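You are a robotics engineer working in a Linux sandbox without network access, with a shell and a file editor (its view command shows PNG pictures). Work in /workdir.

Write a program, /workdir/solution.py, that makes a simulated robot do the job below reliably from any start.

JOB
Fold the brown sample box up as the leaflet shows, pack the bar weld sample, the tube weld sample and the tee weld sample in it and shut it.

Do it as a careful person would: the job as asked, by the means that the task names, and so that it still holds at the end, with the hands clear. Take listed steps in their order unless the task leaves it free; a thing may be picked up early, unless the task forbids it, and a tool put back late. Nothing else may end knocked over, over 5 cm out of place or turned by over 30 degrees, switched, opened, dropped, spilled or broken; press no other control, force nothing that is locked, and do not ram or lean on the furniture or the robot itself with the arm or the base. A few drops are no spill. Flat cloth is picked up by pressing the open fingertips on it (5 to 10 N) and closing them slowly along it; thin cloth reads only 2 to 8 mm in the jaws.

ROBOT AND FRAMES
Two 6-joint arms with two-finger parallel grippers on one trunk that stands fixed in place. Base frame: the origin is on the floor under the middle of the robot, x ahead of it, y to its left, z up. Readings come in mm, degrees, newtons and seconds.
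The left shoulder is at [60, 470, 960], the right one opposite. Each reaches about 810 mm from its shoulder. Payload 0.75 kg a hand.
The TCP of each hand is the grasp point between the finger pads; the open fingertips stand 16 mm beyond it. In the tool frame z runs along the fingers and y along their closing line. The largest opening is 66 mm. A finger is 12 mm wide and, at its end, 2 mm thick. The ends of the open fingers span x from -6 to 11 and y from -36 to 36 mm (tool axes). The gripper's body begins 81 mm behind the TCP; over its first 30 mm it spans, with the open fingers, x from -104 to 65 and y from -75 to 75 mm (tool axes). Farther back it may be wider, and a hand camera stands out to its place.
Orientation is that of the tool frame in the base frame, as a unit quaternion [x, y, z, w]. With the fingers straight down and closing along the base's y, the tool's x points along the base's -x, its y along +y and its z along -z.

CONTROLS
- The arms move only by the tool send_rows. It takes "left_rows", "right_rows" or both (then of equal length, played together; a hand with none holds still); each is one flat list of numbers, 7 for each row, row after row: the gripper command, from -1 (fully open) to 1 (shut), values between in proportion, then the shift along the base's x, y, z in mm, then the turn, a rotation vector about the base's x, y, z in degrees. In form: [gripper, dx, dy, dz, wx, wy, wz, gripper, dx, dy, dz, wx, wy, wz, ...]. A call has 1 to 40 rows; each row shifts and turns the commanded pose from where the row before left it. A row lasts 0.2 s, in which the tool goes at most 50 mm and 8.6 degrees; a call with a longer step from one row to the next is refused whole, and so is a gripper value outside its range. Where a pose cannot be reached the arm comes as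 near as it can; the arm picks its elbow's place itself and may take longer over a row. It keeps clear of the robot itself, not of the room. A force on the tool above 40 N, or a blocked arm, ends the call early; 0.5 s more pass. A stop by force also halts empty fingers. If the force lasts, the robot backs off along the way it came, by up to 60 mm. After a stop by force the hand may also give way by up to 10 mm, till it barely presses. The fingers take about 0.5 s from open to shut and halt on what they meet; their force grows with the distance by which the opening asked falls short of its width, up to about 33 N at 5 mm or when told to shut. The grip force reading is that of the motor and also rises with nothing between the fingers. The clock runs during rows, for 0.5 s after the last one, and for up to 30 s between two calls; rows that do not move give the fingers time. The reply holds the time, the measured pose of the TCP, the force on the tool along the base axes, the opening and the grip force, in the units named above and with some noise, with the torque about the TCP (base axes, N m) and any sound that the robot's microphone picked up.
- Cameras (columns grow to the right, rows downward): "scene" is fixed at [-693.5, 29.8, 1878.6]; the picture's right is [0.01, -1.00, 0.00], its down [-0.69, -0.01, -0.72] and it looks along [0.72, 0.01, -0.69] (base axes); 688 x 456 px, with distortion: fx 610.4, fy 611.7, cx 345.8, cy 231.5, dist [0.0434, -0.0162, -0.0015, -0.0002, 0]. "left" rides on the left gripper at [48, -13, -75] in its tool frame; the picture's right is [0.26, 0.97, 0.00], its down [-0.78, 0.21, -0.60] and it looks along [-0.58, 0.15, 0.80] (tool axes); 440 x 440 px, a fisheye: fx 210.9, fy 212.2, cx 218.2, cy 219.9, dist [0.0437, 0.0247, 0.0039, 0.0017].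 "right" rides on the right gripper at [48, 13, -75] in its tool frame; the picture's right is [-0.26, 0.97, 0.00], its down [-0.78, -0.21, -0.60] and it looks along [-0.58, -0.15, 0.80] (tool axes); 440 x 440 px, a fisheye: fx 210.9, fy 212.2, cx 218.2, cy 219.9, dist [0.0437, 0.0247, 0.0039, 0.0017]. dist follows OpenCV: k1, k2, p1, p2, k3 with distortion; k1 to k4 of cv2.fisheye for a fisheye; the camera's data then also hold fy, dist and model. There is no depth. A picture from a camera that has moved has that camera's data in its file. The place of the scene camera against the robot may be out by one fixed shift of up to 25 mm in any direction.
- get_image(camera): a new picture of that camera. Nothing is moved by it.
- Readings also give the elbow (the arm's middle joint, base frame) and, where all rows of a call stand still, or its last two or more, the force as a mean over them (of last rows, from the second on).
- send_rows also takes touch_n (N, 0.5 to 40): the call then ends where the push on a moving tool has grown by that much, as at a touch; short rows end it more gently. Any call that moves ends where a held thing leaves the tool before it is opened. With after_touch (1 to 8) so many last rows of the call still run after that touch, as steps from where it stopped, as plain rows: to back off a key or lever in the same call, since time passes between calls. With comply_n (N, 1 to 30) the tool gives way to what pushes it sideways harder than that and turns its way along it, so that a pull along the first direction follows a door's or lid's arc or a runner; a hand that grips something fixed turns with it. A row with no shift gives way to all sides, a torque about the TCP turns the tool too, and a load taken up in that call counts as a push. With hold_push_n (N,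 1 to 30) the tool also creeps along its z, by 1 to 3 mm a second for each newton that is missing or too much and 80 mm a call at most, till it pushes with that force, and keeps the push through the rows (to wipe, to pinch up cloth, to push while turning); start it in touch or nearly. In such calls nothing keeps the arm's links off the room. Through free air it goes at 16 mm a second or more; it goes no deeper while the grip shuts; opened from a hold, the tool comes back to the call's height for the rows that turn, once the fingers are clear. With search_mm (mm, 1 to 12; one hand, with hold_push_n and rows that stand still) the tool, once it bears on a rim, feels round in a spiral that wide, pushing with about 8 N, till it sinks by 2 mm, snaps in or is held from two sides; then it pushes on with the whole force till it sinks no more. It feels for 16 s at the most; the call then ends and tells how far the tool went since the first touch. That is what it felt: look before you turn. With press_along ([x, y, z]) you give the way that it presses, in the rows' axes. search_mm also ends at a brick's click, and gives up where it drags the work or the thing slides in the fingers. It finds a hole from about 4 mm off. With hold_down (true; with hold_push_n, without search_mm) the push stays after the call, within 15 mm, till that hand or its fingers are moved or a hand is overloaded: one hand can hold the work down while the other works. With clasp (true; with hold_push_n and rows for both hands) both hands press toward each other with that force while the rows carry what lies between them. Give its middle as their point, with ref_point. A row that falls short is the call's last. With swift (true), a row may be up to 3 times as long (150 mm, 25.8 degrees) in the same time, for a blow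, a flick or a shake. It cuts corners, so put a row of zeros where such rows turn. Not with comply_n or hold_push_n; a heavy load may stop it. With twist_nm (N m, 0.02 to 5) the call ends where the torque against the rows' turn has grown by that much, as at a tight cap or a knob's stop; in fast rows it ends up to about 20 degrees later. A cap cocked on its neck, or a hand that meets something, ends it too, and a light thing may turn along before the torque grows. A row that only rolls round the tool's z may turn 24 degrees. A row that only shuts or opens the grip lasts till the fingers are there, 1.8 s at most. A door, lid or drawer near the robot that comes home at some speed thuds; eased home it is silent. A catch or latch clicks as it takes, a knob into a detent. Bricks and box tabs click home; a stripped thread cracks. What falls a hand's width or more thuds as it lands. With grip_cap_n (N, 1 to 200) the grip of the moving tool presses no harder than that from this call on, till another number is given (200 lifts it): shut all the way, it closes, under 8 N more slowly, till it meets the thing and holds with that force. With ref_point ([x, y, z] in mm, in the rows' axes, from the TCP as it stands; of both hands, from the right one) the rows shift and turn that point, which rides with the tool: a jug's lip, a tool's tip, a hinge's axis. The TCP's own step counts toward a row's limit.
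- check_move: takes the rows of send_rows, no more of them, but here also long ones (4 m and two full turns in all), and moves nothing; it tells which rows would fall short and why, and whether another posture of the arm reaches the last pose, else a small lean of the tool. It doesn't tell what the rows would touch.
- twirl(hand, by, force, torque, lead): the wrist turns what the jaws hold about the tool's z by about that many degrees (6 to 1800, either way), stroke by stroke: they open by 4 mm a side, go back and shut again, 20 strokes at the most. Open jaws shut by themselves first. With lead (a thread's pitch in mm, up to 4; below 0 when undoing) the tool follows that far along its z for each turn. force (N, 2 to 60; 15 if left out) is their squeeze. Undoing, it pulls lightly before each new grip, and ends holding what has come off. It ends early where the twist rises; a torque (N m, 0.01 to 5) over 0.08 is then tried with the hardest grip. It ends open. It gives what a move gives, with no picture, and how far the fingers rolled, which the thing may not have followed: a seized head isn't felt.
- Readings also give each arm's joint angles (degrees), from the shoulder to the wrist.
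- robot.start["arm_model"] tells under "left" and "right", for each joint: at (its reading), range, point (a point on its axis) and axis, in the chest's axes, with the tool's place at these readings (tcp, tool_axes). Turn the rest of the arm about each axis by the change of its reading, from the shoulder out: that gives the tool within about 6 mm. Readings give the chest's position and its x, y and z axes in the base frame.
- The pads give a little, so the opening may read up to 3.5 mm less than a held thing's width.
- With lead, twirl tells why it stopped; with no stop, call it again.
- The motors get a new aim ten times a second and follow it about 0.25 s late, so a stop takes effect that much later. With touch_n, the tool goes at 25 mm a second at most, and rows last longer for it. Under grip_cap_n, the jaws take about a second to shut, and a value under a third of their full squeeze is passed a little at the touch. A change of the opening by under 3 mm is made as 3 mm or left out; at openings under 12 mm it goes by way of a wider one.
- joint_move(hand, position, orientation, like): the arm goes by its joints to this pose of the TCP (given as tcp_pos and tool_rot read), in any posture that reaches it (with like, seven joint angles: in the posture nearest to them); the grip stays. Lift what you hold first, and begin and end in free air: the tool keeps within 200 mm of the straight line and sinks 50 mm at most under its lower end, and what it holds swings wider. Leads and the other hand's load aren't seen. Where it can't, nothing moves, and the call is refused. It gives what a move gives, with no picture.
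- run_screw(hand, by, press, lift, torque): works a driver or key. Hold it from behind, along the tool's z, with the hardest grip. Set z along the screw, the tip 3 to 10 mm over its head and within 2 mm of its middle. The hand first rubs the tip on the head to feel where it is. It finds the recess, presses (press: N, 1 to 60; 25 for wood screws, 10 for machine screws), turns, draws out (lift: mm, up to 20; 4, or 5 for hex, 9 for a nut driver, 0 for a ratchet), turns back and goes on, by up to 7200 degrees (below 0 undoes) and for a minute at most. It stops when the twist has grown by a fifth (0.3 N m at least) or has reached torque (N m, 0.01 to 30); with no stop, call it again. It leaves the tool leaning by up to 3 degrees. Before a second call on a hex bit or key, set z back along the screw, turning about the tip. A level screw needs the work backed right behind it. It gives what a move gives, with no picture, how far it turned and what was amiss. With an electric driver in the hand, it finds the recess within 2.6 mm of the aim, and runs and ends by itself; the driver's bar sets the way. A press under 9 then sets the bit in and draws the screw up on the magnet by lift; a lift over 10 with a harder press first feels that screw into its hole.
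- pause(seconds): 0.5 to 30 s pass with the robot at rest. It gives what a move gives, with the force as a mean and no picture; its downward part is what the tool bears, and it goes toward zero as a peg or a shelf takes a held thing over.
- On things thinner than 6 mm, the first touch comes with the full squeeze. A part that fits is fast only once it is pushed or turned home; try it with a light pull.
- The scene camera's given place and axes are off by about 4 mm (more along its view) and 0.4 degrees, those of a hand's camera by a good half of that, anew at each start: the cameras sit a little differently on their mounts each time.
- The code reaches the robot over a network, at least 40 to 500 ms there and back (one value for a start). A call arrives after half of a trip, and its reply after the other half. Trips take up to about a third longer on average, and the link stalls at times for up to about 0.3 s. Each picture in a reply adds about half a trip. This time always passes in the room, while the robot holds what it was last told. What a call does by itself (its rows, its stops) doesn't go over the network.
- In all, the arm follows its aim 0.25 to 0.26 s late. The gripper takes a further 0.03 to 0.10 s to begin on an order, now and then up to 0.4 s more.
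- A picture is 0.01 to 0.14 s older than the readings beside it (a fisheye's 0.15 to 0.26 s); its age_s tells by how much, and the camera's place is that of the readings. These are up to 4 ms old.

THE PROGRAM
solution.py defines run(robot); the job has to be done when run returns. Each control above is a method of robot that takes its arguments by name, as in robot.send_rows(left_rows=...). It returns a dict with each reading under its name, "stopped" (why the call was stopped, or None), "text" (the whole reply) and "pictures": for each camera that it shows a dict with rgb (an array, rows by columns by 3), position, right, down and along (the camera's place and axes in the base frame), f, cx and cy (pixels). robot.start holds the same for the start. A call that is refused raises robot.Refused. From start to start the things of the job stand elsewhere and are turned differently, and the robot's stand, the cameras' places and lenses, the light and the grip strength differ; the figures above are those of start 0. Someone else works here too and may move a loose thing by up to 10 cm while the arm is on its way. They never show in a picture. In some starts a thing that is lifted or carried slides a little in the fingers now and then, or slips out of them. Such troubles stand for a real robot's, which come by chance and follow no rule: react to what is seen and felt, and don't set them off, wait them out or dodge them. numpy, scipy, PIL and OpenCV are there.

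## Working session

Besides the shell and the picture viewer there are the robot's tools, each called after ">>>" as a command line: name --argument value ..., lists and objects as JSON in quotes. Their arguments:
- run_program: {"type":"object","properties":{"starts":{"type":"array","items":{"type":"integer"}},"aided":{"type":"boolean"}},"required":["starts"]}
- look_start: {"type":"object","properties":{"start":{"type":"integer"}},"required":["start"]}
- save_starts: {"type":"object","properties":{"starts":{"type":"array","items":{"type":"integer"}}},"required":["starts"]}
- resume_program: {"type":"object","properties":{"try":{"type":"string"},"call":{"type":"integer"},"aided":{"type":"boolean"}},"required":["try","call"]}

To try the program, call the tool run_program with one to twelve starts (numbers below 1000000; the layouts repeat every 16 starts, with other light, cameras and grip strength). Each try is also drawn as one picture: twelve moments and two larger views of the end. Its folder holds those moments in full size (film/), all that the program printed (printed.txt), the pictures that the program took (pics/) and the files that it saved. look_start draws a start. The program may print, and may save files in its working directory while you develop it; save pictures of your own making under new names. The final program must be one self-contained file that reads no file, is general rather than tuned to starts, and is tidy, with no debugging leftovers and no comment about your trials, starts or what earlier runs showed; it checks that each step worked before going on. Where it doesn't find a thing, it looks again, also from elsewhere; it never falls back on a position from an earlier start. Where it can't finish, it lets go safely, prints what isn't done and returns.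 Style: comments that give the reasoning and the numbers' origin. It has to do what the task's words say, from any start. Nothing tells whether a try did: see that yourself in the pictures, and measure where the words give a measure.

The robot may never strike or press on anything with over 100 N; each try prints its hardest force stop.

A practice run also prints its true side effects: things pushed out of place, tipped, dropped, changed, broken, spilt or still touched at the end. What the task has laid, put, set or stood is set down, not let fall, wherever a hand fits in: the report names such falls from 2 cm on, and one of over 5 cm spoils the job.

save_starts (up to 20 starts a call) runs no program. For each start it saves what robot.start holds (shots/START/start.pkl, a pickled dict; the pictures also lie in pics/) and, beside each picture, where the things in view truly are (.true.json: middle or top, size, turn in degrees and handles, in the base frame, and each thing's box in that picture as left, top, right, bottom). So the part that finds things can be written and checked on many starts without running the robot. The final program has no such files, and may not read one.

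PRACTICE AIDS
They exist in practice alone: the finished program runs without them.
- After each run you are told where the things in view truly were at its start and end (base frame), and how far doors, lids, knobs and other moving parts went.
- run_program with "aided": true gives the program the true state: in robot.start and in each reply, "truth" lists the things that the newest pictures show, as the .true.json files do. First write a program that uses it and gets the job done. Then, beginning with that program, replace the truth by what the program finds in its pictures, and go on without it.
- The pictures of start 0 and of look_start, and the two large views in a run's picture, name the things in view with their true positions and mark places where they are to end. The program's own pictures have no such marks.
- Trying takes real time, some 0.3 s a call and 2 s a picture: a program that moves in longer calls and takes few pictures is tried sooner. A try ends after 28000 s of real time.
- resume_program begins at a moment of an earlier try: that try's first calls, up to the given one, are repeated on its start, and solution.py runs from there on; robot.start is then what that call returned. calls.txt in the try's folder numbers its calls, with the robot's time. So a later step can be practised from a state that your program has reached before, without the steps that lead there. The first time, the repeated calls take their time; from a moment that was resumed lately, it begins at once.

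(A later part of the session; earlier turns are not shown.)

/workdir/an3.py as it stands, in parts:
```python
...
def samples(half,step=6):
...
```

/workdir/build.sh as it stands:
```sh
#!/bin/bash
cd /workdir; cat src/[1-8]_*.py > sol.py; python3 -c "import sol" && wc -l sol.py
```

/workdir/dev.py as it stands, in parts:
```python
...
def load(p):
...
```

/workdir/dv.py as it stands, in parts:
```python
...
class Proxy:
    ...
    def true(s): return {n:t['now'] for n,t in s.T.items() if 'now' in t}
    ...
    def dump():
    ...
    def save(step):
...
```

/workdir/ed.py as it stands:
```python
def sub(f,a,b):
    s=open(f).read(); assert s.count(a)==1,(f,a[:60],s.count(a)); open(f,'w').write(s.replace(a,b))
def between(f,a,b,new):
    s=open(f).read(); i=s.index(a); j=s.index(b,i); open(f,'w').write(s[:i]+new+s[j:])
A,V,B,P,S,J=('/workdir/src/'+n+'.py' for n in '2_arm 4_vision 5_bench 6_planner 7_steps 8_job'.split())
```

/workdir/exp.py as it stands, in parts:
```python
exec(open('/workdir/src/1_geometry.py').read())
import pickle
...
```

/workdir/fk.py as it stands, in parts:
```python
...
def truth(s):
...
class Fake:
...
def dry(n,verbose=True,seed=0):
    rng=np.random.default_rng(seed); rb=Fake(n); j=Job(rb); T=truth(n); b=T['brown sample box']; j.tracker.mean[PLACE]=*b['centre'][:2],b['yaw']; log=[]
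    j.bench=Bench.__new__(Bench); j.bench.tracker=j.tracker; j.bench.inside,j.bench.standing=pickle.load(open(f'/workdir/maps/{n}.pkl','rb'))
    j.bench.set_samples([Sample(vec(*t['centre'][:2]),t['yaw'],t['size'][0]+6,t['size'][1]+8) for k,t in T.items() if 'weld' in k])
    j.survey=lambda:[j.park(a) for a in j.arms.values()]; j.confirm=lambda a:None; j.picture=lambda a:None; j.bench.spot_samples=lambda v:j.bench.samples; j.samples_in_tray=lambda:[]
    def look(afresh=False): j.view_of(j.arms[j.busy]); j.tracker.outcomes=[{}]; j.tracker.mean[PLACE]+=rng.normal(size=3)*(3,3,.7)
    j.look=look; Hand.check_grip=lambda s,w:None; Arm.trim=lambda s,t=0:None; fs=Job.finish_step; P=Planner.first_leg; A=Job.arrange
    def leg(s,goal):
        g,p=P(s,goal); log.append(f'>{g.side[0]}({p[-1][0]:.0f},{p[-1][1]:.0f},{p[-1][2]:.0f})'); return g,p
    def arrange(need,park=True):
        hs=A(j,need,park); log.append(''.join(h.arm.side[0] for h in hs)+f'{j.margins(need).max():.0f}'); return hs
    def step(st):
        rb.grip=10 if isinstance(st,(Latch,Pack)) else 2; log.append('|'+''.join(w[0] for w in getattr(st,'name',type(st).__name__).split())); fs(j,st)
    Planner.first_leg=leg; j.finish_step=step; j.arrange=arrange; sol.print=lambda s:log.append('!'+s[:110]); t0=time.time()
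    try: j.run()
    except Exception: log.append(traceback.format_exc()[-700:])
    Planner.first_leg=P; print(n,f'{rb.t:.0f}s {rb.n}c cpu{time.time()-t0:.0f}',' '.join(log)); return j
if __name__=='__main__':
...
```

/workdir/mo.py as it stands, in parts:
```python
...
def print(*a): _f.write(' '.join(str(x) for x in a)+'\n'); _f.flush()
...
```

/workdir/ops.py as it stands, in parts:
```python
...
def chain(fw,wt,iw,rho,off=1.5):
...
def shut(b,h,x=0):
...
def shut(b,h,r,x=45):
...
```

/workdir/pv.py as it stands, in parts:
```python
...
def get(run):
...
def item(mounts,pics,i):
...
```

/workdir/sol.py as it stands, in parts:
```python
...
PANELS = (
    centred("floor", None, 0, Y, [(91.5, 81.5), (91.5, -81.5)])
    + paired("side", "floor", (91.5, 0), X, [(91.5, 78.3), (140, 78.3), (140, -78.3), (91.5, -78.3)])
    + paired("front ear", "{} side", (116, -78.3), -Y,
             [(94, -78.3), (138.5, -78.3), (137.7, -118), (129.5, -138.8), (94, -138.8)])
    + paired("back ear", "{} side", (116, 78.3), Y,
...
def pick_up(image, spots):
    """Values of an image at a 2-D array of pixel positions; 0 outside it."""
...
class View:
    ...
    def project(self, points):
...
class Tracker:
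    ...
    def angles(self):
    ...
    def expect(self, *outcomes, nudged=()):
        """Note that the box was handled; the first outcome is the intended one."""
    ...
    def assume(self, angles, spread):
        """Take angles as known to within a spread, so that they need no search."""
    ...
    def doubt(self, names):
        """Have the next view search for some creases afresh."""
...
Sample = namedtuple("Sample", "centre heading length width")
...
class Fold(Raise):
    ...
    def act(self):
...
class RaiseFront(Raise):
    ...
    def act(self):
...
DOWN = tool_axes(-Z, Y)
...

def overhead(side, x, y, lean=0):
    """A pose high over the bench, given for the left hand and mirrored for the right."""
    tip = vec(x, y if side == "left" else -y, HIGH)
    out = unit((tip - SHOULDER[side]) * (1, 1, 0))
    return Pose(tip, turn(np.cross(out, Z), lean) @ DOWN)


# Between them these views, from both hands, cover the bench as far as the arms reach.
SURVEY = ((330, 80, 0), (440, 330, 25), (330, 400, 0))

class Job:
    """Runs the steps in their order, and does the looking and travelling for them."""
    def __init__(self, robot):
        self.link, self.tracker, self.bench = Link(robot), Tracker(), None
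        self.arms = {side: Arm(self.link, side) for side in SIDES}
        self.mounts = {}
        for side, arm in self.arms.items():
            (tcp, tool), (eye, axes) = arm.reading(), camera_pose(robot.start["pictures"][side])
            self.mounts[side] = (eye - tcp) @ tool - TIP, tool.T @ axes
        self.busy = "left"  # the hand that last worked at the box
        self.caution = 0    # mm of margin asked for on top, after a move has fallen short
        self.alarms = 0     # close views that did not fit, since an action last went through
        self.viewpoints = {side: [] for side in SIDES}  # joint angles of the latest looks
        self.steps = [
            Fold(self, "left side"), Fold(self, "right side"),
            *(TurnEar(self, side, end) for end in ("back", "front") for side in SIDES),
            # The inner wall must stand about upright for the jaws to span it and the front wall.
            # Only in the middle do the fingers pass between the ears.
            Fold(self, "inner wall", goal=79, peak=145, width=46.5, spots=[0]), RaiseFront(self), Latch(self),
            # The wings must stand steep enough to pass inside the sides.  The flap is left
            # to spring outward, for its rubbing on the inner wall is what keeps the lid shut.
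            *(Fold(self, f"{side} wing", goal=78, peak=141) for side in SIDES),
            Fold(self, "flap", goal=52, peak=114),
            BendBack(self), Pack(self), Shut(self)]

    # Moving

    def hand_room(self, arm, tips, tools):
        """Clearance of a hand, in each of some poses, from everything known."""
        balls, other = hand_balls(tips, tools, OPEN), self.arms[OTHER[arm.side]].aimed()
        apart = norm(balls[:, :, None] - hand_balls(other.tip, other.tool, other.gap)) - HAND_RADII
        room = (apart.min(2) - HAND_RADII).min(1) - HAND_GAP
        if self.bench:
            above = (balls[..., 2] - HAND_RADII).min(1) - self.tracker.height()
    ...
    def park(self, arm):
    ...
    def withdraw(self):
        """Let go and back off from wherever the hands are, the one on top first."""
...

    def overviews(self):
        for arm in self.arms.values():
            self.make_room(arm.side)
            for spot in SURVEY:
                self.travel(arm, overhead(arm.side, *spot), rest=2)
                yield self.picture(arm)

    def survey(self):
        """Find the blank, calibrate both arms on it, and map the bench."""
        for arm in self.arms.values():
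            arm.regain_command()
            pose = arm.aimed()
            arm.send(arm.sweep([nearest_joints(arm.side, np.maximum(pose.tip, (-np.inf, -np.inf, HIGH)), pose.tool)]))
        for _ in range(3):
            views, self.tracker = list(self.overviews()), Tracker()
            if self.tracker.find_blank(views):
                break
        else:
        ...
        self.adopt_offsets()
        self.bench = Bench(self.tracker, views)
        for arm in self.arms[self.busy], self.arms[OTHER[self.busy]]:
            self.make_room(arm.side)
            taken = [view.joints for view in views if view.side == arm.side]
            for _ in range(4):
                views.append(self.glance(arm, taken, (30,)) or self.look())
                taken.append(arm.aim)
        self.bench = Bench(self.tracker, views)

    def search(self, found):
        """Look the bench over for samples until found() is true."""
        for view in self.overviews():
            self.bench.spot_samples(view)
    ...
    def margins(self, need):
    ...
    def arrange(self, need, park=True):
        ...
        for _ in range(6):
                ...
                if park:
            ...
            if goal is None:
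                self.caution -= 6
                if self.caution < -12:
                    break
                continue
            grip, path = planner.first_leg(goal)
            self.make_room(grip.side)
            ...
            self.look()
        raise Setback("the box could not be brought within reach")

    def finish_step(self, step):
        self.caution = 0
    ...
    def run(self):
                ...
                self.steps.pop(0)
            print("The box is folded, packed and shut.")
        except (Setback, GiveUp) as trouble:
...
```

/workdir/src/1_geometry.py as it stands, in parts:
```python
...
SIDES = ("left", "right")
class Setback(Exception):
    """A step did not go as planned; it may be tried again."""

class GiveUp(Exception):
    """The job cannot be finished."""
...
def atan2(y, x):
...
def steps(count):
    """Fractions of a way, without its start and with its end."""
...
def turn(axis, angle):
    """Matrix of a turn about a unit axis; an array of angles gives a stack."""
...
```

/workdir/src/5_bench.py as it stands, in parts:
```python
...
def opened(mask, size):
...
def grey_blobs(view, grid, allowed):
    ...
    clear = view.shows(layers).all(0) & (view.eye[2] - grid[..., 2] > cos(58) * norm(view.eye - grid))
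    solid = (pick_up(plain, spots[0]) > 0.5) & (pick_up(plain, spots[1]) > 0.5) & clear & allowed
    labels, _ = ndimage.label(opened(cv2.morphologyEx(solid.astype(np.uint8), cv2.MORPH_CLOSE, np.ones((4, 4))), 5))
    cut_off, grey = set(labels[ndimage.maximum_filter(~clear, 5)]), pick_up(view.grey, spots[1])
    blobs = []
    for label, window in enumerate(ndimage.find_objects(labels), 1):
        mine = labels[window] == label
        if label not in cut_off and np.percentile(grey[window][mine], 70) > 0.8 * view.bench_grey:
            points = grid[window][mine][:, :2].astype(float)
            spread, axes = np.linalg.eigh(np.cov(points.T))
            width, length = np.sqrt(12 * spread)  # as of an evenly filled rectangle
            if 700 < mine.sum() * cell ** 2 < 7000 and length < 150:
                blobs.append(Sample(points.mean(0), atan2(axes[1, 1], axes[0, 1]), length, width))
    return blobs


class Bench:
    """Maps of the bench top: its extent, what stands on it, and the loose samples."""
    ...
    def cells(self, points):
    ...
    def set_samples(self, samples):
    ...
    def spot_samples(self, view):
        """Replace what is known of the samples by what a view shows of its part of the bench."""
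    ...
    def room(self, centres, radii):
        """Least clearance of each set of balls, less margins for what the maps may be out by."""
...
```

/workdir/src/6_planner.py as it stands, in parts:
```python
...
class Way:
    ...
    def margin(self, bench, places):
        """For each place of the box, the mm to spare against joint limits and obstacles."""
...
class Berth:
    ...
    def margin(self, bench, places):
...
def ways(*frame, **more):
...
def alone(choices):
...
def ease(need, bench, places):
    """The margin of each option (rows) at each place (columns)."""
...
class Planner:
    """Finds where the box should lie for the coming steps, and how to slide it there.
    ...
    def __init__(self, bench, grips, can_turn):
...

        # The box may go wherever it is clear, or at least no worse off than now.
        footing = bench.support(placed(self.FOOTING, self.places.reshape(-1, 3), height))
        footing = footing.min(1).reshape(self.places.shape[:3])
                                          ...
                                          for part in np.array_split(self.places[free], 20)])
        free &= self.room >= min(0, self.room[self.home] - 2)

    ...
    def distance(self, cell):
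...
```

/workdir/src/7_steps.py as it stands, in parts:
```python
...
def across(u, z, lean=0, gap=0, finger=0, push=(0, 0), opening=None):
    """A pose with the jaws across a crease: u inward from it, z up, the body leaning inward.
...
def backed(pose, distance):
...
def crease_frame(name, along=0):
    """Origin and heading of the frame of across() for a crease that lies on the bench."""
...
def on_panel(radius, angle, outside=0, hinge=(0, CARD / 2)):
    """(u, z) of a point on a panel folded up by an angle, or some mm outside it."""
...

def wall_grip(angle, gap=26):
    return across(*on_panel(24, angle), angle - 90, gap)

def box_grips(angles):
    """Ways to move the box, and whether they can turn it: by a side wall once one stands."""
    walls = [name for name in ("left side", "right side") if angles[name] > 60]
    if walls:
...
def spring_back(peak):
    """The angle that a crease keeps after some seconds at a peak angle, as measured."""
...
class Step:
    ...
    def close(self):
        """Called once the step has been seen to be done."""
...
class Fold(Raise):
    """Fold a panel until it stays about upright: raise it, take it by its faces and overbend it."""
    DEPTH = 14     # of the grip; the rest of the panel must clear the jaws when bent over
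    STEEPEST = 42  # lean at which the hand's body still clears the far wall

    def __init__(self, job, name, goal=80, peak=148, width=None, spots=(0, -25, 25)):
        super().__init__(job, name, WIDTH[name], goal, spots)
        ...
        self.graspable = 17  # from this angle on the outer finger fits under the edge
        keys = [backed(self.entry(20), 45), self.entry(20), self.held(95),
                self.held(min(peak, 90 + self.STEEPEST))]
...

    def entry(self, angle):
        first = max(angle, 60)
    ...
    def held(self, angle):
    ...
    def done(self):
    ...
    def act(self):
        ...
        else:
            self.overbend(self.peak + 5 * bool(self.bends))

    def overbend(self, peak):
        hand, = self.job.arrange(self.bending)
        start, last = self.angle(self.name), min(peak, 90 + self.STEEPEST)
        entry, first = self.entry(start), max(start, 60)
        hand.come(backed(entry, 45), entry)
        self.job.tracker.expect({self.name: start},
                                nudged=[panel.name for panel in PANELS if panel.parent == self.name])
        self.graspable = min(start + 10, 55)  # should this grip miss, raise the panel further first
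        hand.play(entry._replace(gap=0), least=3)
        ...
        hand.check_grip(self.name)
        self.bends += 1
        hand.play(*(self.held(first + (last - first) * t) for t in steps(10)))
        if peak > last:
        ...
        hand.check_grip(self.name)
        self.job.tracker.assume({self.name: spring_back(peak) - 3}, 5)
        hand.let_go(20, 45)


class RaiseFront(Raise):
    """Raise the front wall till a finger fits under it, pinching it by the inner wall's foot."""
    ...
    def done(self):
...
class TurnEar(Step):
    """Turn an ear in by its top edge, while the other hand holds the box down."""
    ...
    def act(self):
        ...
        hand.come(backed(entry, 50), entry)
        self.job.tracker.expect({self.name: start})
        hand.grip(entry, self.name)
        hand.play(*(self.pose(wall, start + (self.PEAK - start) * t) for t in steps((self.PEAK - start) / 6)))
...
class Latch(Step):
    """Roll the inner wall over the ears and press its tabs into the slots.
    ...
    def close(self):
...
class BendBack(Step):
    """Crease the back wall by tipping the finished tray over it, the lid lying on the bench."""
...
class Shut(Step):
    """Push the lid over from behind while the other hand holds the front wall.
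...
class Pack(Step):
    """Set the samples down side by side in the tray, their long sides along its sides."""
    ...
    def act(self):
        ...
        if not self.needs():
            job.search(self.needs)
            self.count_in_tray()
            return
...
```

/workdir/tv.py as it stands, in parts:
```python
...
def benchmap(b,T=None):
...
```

View /workdir/v/a.png

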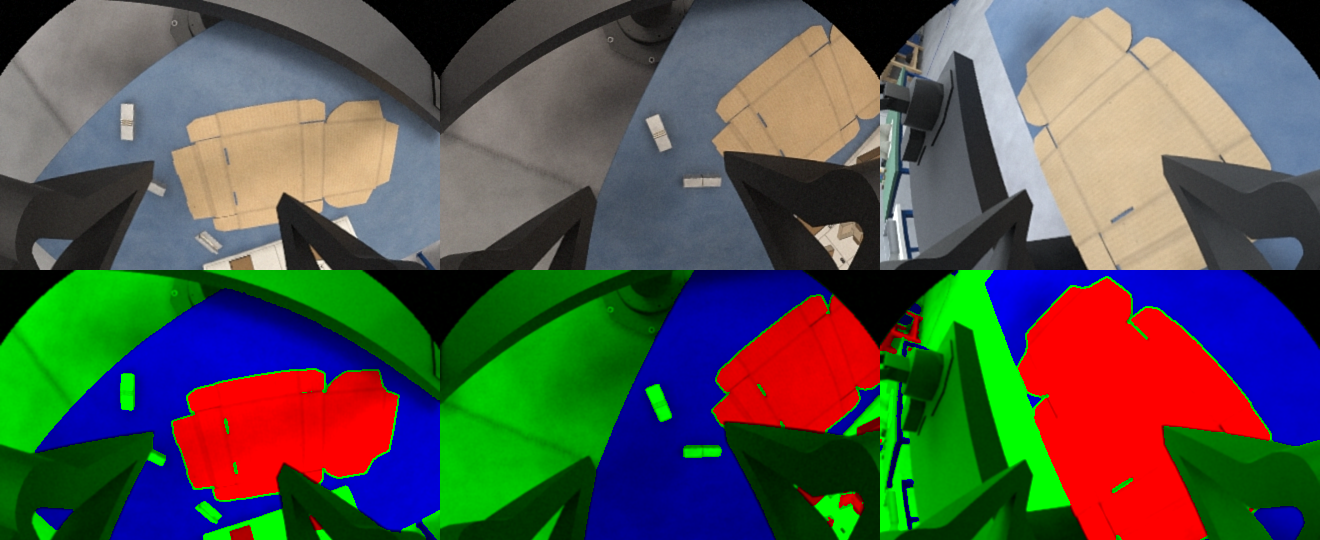

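```bash
cd /workdir; cat > e1.py <<'EOF'
from ed import *
between(B,'    solid = (pick_up(plain, spots[0])','    return blobs','''    solid = (pick_up(plain, spots[0]) > 0.5) & (pick_up(plain, spots[1]) > 0.5) & clear
    closed = cv2.morphologyEx((solid & allowed).astype(np.uint8), cv2.MORPH_CLOSE, np.ones((4, 4)))
    labels, count = ndimage.label(opened(closed, 5))
    cut_off, grey = set(labels[ndimage.maximum_filter(~clear, 5)]), pick_up(view.grey, spots[1])
    blobs = []
    for label in set(range(1, count + 1)) - cut_off:
        mine = labels == label
        # A sliver of the floor beyond the bench's edge has more grey beside it.
        rim = ndimage.maximum_filter(mine, 7) & ~mine
        if np.percentile(grey[mine], 70) > 0.8 * view.bench_grey and (solid & ~allowed)[rim].mean() < 0.15:
            points = grid[mine][:, :2].astype(float)
            spread, axes = np.linalg.eigh(np.cov(points.T))
            width, length = np.sqrt(12 * spread)  # as of an evenly filled rectangle
            if 700 < mine.sum() * cell ** 2 < 7000 and length < 150 and width > 17:
                blobs.append(Sample(points.mean(0), atan2(axes[1, 1], axes[0, 1]), length, width))
''')
sub(P,'''        # The box may go wherever it is clear, or at least no worse off than now.
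''','''        # The box may go wherever it is clear, or on its way out of a tight spot.
''')
sub(P,'free &= self.room >= min(0, self.room[self.home] - 2)','free &= self.room >= np.minimum(0, self.room[self.home] - 4 + self.distance(self.home) / 8)')
sub(J,'SURVEY = ((330, 80, 0), (440, 330, 25), (330, 400, 0))','SURVEY = ((330, 80, 0), (450, 120, 20), (440, 330, 25), (330, 400, 0))')
sub(S,'''        self.job.tracker.assume({self.name: spring_back(peak) - 3}, 5)
''','''        self.job.tracker.assume({self.name: spring_back(peak) - 3}, 5)
        # A side's ears meet the bench while it is bent over, and stay splayed by this much.
        self.job.tracker.assume({panel.name: -8 for panel in PANELS if panel.parent == self.name}, 1.5)
''')
sub(S,'''        self.job.tracker.expect({self.name: start},
                                nudged=[panel.name for panel in PANELS if panel.parent == self.name])
''','''        self.job.tracker.expect({self.name: start})
''')
EOF
python3 e1.py && ./build.sh; python3 sv2.py 058_start1 058_start14 058_start0 058_start13 056_start11 2>&1 | cut -c1-400
cat > st.py <<'EOF'
"""load a saved harness state into a fake job (dev)"""
from fk import *
def load_state(run,n):
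    S=pickle.load(open(f'/workdir/runs/{run}/states.pkl','rb')); st=S[n]; rb=Fake(0); rb.start=st['start']; rb.r={**st['readings'],'text':'','stopped':None}; job=Job(rb)
    job.tracker.__dict__.update(pickle.loads(st['tracker'])); b=job.bench=Bench.__new__(Bench); b.tracker=job.tracker; b.inside,b.standing=(x.astype('f4') for x in st['bench'][:2]); b.set_samples([Sample(*x) for x in st['bench'][2]])
    for h,d in pickle.loads(st['arms']).items(): job.arms[h].__dict__.update(d)
    job.link.readings=rb.r; job.busy=st['busy']; job.steps=job.steps[-st['left']:]; job.steps[0].__dict__.update(st['step']); return job
EOF
python3 - <<'EOF'
from st import *
j=load_state('058_start0',48); j.bench.set_samples(j.bench.samples[1:])
for turnable in (False,True):
    grips,_=box_grips(j.tracker.angles()); p=Planner(j.bench,grips,turnable); cells=np.argwhere(p.hops<99); pl=p.places[tuple(cells.T)]
    print(turnable,len(cells),'room',p.room[p.home],pl.min(0),pl.max(0))
    for st in j.steps[:2]:
        for nm,need in (('pinch',st.pinching),('bend',st.bending)):
            m=ease(need,j.bench,pl).max(0); k=m.argmax(); print('  ',st.name,nm,'here',j.margins(need).max().round(),'best',m[k].round(),pl[k],p.hops[tuple(cells[k])])
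save([cv2.resize(benchmap(j.bench),None,fx=2,fy=2,interpolation=0)],1)
EOF
```

```text
2127 sol.py
058_start1 3:tee9/68x34 3:bar10/69x25 4:tub11/82x22 4:bar13/71x22 5:tee7/69x36 => ['507,-296', '600,-175', '341,-274']
058_start14 0:bar7/67x25 0:tee5/69x31 1:tee6/69x28 3:bar7/70x28 => ['649,141', '392,-87']
058_start0 0:tee7/67x36 1:bar6/70x25 3:tee6/71x35 3:tub11/84x25 4:bar15/70x24 4:tub14/85x23 11:bar9/69x26 => ['373,27', '578,-126', '564,21']
058_start13 0:tub2/83x22 3:bar1/69x28 3:tub1/83x23 4:tee5/67x37 5:bar3/72x29 5:tub5/86x23 => ['523,-317', '301,-327', '339,-228']
056_start11 0:tub4/84x24 3:tub2/83x24 3:tee7/69x34 3:bar6/66x29 4:tee9/70x34 4:bar6/68x27 10:tub8/85x22 10:tee6/51x35 => ['596,-103', '395,-94', '476,-146']
False 15 room 3.273261516347162 [ 279.1  248.7 -115.4] [ 339.1  308.7 -115.4]
   left side pinch here 11.0 best 24.0 [ 279.1  263.7 -115.4] 1
   left side bend here -61.0 best -42.0 [ 279.1  263.7 -115.4] 1
   right side pinch here -11.0 best 46.0 [ 339.1  278.7 -115.4] 1
   right side bend here -33.0 best 18.0 [ 339.1  278.7 -115.4] 1
True 359 room 3.273261516347162 [ 204.1  188.7 -287.9] [ 429.1  548.7 -107.9]
   left side pinch here 11.0 best 35.0 [ 369.1  218.7 -250.4] 3
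   left side bend here -61.0 best 28.0 [ 279.1  263.7 -242.9] 3
   right side pinch here -11.0 best 47.0 [ 354.1  293.7 -122.9] 1
   right side bend here -33.0 best 18.0 [ 339.1  278.7 -115.4] 1
```

View /workdir/v/a.png

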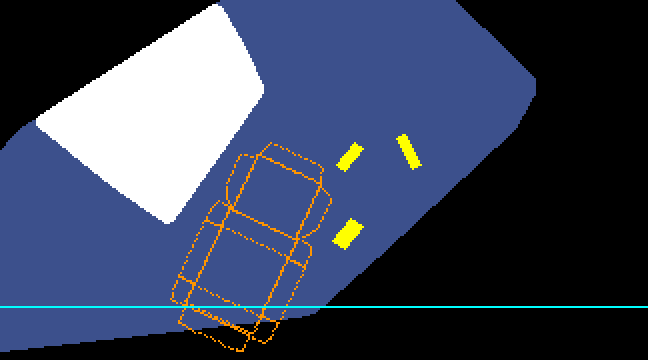

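```bash
cd /workdir; cat > e1.py <<'EOF'
from ed import *
sub('/workdir/src/1_geometry.py','''class GiveUp(Exception):''','''class OutOfReach(Setback):
    """The box cannot be brought to where a step can be done."""


class GiveUp(Exception):''')
between(J,'        self.steps = [\n','    # Moving','''        self.stages = [  # within a stage the order is free
            [Fold(self, f"{side} side") for side in SIDES],
            [TurnEar(self, side, end) for end in ("back", "front") for side in SIDES],
            # The inner wall must stand about upright for the jaws to span it and the front wall.
            # Only in the middle do the fingers pass between the ears.
            [Fold(self, "inner wall", goal=79, peak=145, width=46.5, spots=[0])],
            [RaiseFront(self)], [Latch(self)],
            # The wings must stand steep enough to pass inside the sides.  The flap is left
            # to spring outward, for its rubbing on the inner wall is what keeps the lid shut.
            [*(Fold(self, f"{side} wing", goal=78, peak=141) for side in SIDES), Fold(self, "flap", goal=52, peak=114)],
            [BendBack(self)], [Pack(self)], [Shut(self)]]
        self.steps = list(itertools.chain(*self.stages))  # those still to do

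''')
sub(J,'raise Setback("the box could not be brought within reach")','raise OutOfReach("the box could not be brought within reach")')
between(J,'    def finish_step(self, step):','            print("The box is folded','''    def attempt(self, step):
        """One try at a step, ending with a look at how it went."""
        if step.tries == step.patience:
            raise GiveUp(f"it did not work in {step.tries} tries")
        step.tries += 1
        try:
            step.act()
            self.alarms = 0
            self.look()
        except OutOfReach as setback:
            print(f"To {step.title}: {setback}; other steps of its stage go first.")
            stage = next(stage for stage in self.stages if step in stage)
            self.steps.insert(sum(other in stage for other in self.steps) - 1, self.steps.pop(0))
            self.caution = 0
            self.search(lambda: False)  # a sample that is in the way may not lie where it was seen
        except Setback as setback:
            print(f"To {step.title}: {setback}; looking again.")
            self.caution = max(self.caution, 0) + 12 * ("short" in str(setback))
            self.withdraw()
            self.tracker.doubt(step.creases)
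            self.look(afresh=True)

    def run(self):
        try:
            self.survey()
            while self.steps:
                if self.steps[0].done():
                    self.steps.pop(0).close()
                    self.caution = 0
                else:
                    self.attempt(self.steps[0])
''')
sub(J,'''        self.bench = Bench(self.tracker, views)

    def search(self, found):
        """Look the bench over for samples until found() is true."""
        for view in self.overviews():
            self.bench.spot_samples(view)
            if found():
                break
''','''        self.bench = Bench(self.tracker, views)
        if len(self.bench.samples) < Pack.COUNT:
            self.search(Pack.COUNT)

    def search(self, count):
        """Look the bench over till so many samples are known, the fingers each time hiding another part."""
        self.searches += 1
        for view in self.overviews(spin=(0, 60, -60)[self.searches % 3]):
            self.bench.spot_samples(view)
            if len(self.bench.samples) >= count:
                break
''')
sub(J,'''            self.search(lambda: False)  # a sample that is in the way may not lie where it was seen
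''','''            self.search(np.inf)  # a sample that is in the way may not lie where it was seen
''')
sub(J,'def overviews(self):','def overviews(self, spin=0):')
sub(J,'overhead(arm.side, *spot), rest=2)','overhead(arm.side, *spot, spin), rest=2)')
sub(J,'def overhead(side, x, y, lean=0):','def overhead(side, x, y, lean=0, spin=0):')
sub(J,'turn(np.cross(out, Z), lean) @ DOWN)','turn(np.cross(out, Z), lean) @ DOWN @ turn(Z, spin))')
sub(J,'''        self.viewpoints = {''','''        self.searches = 0
        self.viewpoints = {''')
sub(S,'            job.search(self.needs)\n','            job.search(len(job.bench.samples) + 1)\n')
sub('/workdir/fk.py','fs=Job.finish_step;','fs=Job.attempt; j.search=lambda n:None;')
sub('/workdir/fk.py','j.finish_step=step','j.attempt=step')
sub('/workdir/fk.py',"log.append(''.join(h.arm.side[0] for h in hs)","log.append(''.join(h.arm.side[0] for h in hs[:1 if not park else 2])")
sub('/workdir/fk.py',"log.append('|'+''.join(w[0] for w in getattr(st,'name',type(st).__name__).split())); fs(j,st)","st.tries or log.append('|'+''.join(w[0] for w in getattr(st,'name',type(st).__name__).split())); fs(j,st)")
EOF
python3 e1.py && ./build.sh; python3 - <<'EOF'
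import pickle,os
for run,n in (('058_start0',0),('058_start1',1),('058_start9',9),('056_start11',11)):
    S=pickle.load(open(f'runs/{run}/states.pkl','rb')); st=S[min(S)]; pickle.dump(tuple(x.astype('f4') for x in st['bench'][:2]),open(f'maps/{n}.pkl','wb'))
print(sorted(os.listdir('maps')))
EOF
(python3 fk.py 0 1 & python3 fk.py 11 9 & wait) 2>&1 | cut -c1-620
```

```text
2143 sol.py
['0.pkl', '1.pkl', '10.pkl', '11.pkl', '13.pkl', '14.pkl', '2.pkl', '3.pkl', '4.pkl', '5.pkl', '7.pkl', '8.pkl', '9.pkl', 't017_10.pkl', 't017_13.pkl', 't017_3.pkl', 't017_5.pkl', 't017_7.pkl']
0 224s 87c cpu32 |ls l8 !To fold up the left side: the box could not be brought within reach; other steps of its stage go first. |rs >l(334,280,-118) l38 l11 >l(335,160,-88) l28 |lbe !To turn in the left back ear: the box could not be brought within reach; other steps of its stage go first. |rbe !To turn in the right back ear: the box could not be brought within reach; other steps of its stage go first. |lfe !To turn in the left front ear: the box could not be brought within reach; other steps of its stage go first. |rfe >l(341,158,-81) rl-6 !To turn in the left back ear: the box could not be brought within reach
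1 105s 43c cpu7 |ls >l(433,119,1) l35 !To fold up the left side: the box could not be brought within reach; other steps of its stage go first. |rs >l(382,171,2) l37 !To fold up the right side: the box could not be brought within reach; other steps of its stage go first. !To fold up the left side: the box could not be brought within reach; other steps of its stage go first. !To fold up the right side: the box could not be brought within reach; other steps of its stage go first. !To fold up the left side: the box could not be brought within reach; other steps of its stage go first. !To fold up the right side: the b
11 958s 366c cpu15 |ls >l(392,186,51) l70 l38 |rs >l(388,115,89) l54 l48 |lbe rl14 |rbe >l(340,167,13) lr32 |lfe lr5 |rfe lr4 |iw l1 >l(309,303,5) l38 |fw l22 |L >l(325,266,7) rl19 |lw >l(524,94,68) l34 l13 |rw l68 l15 |f >l(464,90,25) l35 l17 |B >l(406,253,177) l31 |P l8 >l(340,91,350) r40 r14 |S lr1 !The box is folded, packed and shut.
9 928s 365c cpu27 |ls >l(475,222,2) l48 l10 |rs >l(395,228,25) l64 l36 |lbe >l(393,218,-21) lr34 |rbe lr37 |lfe >l(461,219,-44) lr32 |rfe >l(335,277,8) lr40 |iw l28 l9 |fw l25 |L >l(361,233,4) rl32 |lw >l(408,222,-25) l50 l16 |rw l21 >l(406,151,13) l35 |f l39 l38 |B l0 |P >l(354,108,-6) r37 r19 r22 |S lr24 !The box is folded, packed and shut.
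```

```bash
cd /workdir; python3 - <<'EOF'
from st import *
j=load_state('058_start1',36); j.bench.set_samples(j.bench.samples[:3])
for turnable in (False,True):
    grips,_=box_grips(j.tracker.angles()); p=Planner(j.bench,grips,turnable); cells=np.argwhere(p.hops<99); pl=p.places[tuple(cells.T)]
    print(turnable,len(cells),'room',p.room[p.home],pl.min(0),pl.max(0))
    for st in j.steps[:2]:
        for nm,need in (('pinch',st.pinching),('bend',st.bending)):
            m=ease(need,j.bench,pl).max(0); k=m.argmax(); print('  ',st.name,nm,'here',j.margins(need).max().round(),'best',m[k].round(),pl[k],p.hops[tuple(cells[k])])
save([cv2.resize(benchmap(j.bench),None,fx=2,fy=2,interpolation=0)],1)
EOF
ls old
```

```text
False 344 room 60.9375 [316.7 -60.6   1.1] [466.7 539.4   1.1]
   left side pinch here -4.0 best 39.0 [436.7 194.4   1.1] 1
   left side bend here -29.0 best -20.0 [421.7  44.4   1.1] 1
   right side pinch here -33.0 best 54.0 [331.7 149.4   1.1] 1
   right side bend here -59.0 best 0.0 [316.7 164.4   1.1] 1
True 7174 room 60.9375 [ 316.7 -105.6 -171.4] [526.7 539.4 173.6]
   left side pinch here -4.0 best 91.0 [391.7 269.4  61.1] 1
   left side bend here -29.0 best 85.0 [421.7 539.4 -73.9] 1
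   right side pinch here -33.0 best 90.0 [436.7 539.4  98.6] 1
   right side bend here -59.0 best 85.0 [421.7 539.4 106.1] 1
```

View /workdir/v/a.png

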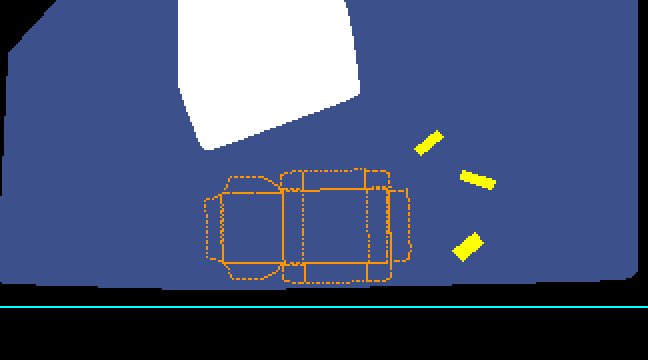

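```bash
cd /workdir; python3 - <<'EOF'
from st import *
for n in (1,0,2,5,7,8,9,13,3,10,11,14):
    rb=Fake(n); j=Job(rb); T=truth(n); b=T['brown sample box']; j.tracker.mean[PLACE]=*b['centre'][:2],b['yaw']
    j.bench=Bench.__new__(Bench); j.bench.tracker=j.tracker; j.bench.inside,j.bench.standing=pickle.load(open(f'/workdir/maps/{n}.pkl','rb'))
    j.bench.set_samples([Sample(vec(*t['centre'][:2]),t['yaw'],t['size'][0]+6,t['size'][1]+8) for k,t in T.items() if 'weld' in k])
    grips,_=box_grips(j.tracker.angles()); p=Planner(j.bench,grips,False); pl=p.places[p.hops<99]; out=[]
    for st in j.steps[:2]:
        out.append(f'{st.name[0]}: pinch {ease(st.pinching,j.bench,pl).max():.0f} to')
        for top in (60,90,110,132):
            keys=[backed(st.entry(20),45),st.entry(20),st.held(min(top,95)),st.held(top)]
            out.append(f'{ease(alone(w for a in (0,-25,25) for w in ways(keys,*crease_frame(st.name,a))),j.bench,pl).max():.0f}')
    print(n,*out)
EOF
```

```text
1 l: pinch 36 to -6 -6 -6 -15 r: pinch 53 to 49 49 7 5
0 l: pinch 22 to 6 -11 -34 -34 r: pinch 45 to 15 15 15 15
2 l: pinch 52 to 40 40 29 19 r: pinch 46 to 51 51 15 28
5 l: pinch 57 to 44 44 42 42 r: pinch 40 to 92 67 28 36
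7 l: pinch 61 to 54 54 53 35 r: pinch 62 to 50 50 36 40
8 l: pinch 52 to 64 43 26 22 r: pinch 41 to 47 47 15 28
9 l: pinch 56 to 31 31 31 24 r: pinch 54 to 78 66 41 37
13 l: pinch 53 to 28 28 28 16 r: pinch 49 to 51 51 22 30
3 l: pinch 35 to 0 0 -10 -10 r: pinch 62 to 67 67 51 43
10 l: pinch 63 to -2 -2 -2 -2 r: pinch 75 to 58 52 20 20
11 l: pinch 76 to 48 48 48 48 r: pinch 79 to 19 20 2 2
14 l: pinch 59 to 5 5 5 5 r: pinch 73 to 79 59 51 33
```

```bash
cd /workdir; cat > e1.py <<'EOF'
from ed import *
between(J,'        except OutOfReach as setback:','        except Setback as setback:\n            print(f"To','''        except OutOfReach:
            # Let the others of its stage go first, and make do with a little less margin.
            stage = next(stage for stage in self.stages if step in stage)
            left = sum(other in stage for other in self.steps)
            step.tries, self.caution = step.tries - 1, self.caution - 6 / left
            if self.caution < -16:
                raise GiveUp("the box cannot be brought within reach") from None
            self.steps.insert(left - 1, self.steps.pop(0))
''')
sub(J,'''                self.caution -= 6
                if self.caution < -12:
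                    break
                continue
''','''                raise OutOfReach()
''')
sub(J,'raise OutOfReach("the box could not be brought within reach")','raise Setback("the box does not go where it is moved")')
sub('/workdir/src/1_geometry.py','class OutOfReach(Setback):','class OutOfReach(Exception):')
sub(J,'''    def run(self):
        try:
            self.survey()
''','''    def choose_first_side(self):
        """The flat blank can be slid but not turned, so begin with a side that is easy as it lies."""
        planner = Planner(self.bench, *box_grips(self.tracker.angles()))
        places = planner.places[planner.hops < 99]
        self.steps[:2] = sorted(self.steps[:2], key=lambda side: -min(20, ease(side.bending, self.bench, places).max()))

    def run(self):
        try:
            self.survey()
''')
sub(J,'''            self.search(Pack.COUNT)
''','''            self.search(Pack.COUNT)
        self.choose_first_side()
''')
between(S,'def wall_grip(angle, gap=26):','def box_grips','''def wall_grip(angle):
    return across(*on_panel(24, angle), max(angle, 60) - 90, 26)


''')
sub(S,'if angles[name] > 60]','if angles[name] > 45]')
between(S,'        keys = [backed(self.entry(20), 45)','    def entry(self, angle):','''        self.bending, self.half_bending = (self.ways_to_bend(top, spots) for top in (peak, self.HALF))

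    def ways_to_bend(self, peak, spots):
        keys = [backed(self.entry(20), 45), self.entry(20)]
        keys += [self.held(angle) for angle in np.linspace(85, min(peak, 90 + self.STEEPEST), 3)]
        return alone(way for along in spots for way in ways(keys, *crease_frame(self.name, along)))

''')
sub(S,'''    STEEPEST = 42  # lean at which the hand's body still clears the far wall
''','''    STEEPEST = 42  # lean at which the hand's body still clears the far wall
    HALF = 98      # a peak that leaves a side steep enough to turn the box by
''')
sub(S,'''        else:
            self.overbend(self.peak + 5 * bool(self.bends))

    def overbend(self, peak):
        hand, = self.job.arrange(self.bending)
''','''            return
        try:
            self.overbend(self.peak + 5 * bool(self.bends), self.bending)
        except OutOfReach:
            if box_grips(self.job.tracker.angles())[1]:
                raise
            self.overbend(self.HALF, self.half_bending)

    def overbend(self, peak, need):
        hand, = self.job.arrange(need)
''')
sub(S,'        self.bends += 1\n','        self.bends += peak >= self.peak\n')
sub(S,'''        self.job.tracker.assume({panel.name: -8 for''','''        self.job.tracker.assume({panel.name: -8 * (peak > 130) for''')
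sub('/workdir/fk.py','j.survey=lambda:[j.park(a) for a in j.arms.values()]','j.survey=lambda:[j.park(a) for a in j.arms.values()]+[j.choose_first_side()]')
sub('/workdir/fk.py',"st.tries or log.append(","log.append('')==0 or getattr(j,'last',0) is st or setattr(j,'last',st) or log.append(")
sub('/workdir/fk.py',"' '.join(log)); return j","' '.join(filter(None,log))); return j")
EOF
python3 e1.py && ./build.sh; (python3 fk.py 0 1 & python3 fk.py 10 3 & wait) 2>&1 | cut -c1-520
python3 - <<'EOF'
from pv import *
m,pics=get('058_start1'); v=item(m,pics,9)[0]
zs=np.arange(740,860,4.); 
for y in (60,120,180):
    p=np.c_[np.full(len(zs),190.),np.full(len(zs),y),zs]; print(y,pick_up(v.grey,v.project(p)[None])[0].astype(int))
print(v.eye)
EOF
```

```text
2158 sol.py
0 302s 115c cpu9 |rs >l(343,284,-118) l46 l18 |ls >l(333,180,-88) l51 l20 |lbe |rbe |lfe |rfe >l(407,171,-141) |lbe |rbe lr-5 |lfe |rfe |lbe |lfe lr-4 |rfe |lbe |rfe lr-4 |lbe !Stopped: the box cannot be brought within reach. Not done: turn in the left back ear; fold up the inner wall; 
1 931s 366c cpu20 |rs >l(313,164,1) l42 l19 |ls >l(433,211,39) l68 l19 |lbe lr18 |rbe lr29 |lfe >l(414,167,0) lr34 |rfe >l(354,271,-8) lr33 |iw l48 l38 |fw l49 |L >l(354,238,2) rl35 |lw >l(388,322,-19) l42 l12 |rw l28 >l(458,187,43) l34 |f l6 >l(414,160,6) l56 |B l18 |P >l(368,117,-7) r32 r29 r3 |S lr28 !The box is folded, packed and shut.
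10 1054s 397c cpu19 |rs >l(298,193,26) l43 l24 |ls >l(390,206,49) l64 l12 |lbe >l(338,354,183) lr36 |rbe >l(373,356,190) lr21 |lfe |rfe >l(358,234,17) lr24 |lfe >l(342,279,3) lr-3 |iw l35 l20 |fw l33 |L >l(344,239,6) rl33 |lw >l(516,211,82) l41 l32 |rw l41 l26 |f >l(326,223,1) l34 l30 |B >l(498,159,55) >l(406,307,175) l25 |P l27 l14 >l(373,117,304) r34 |S >l(340,162,356) lr35 !The box is folded, packed and shut.
3 953s 368c cpu15 |rs l26 >l(323,94,45) l34 |ls >l(432,80,38) l44 l11 |lbe lr4 |rbe lr1 |lfe >r(363,99,22) rl36 |rfe >l(318,293,14) lr41 |iw l17 l28 |fw l12 |L >l(355,123,1) rl35 |lw >r(525,11,55) l37 l7 |rw l64 l33 |f >r(417,65,19) l38 l24 |B >l(389,138,6) l8 |P l38 l30 >l(334,83,-9) r43 |S lr11 !The box is folded, packed and shut.
60 [187  98  40  35  37  37  36  35  35  35  35  35  36  35  34  37  35  34  34  32  32  33  33  34  57  79  85  85  86  87]
120 [ 64 104 147 181 193 195 193 189 155  68  38  38  38  39  39  39  38  38  39  37  37  38  40  39  65  97  98  98  96  97]
180 [204 203 202 199 201 203 204 200 158  65  37  37  39  38  37  38  39  38  38  38  40  40  37  38  66  94  95  94  93  93]
[ 446.1  -78.1 1002.5]
```

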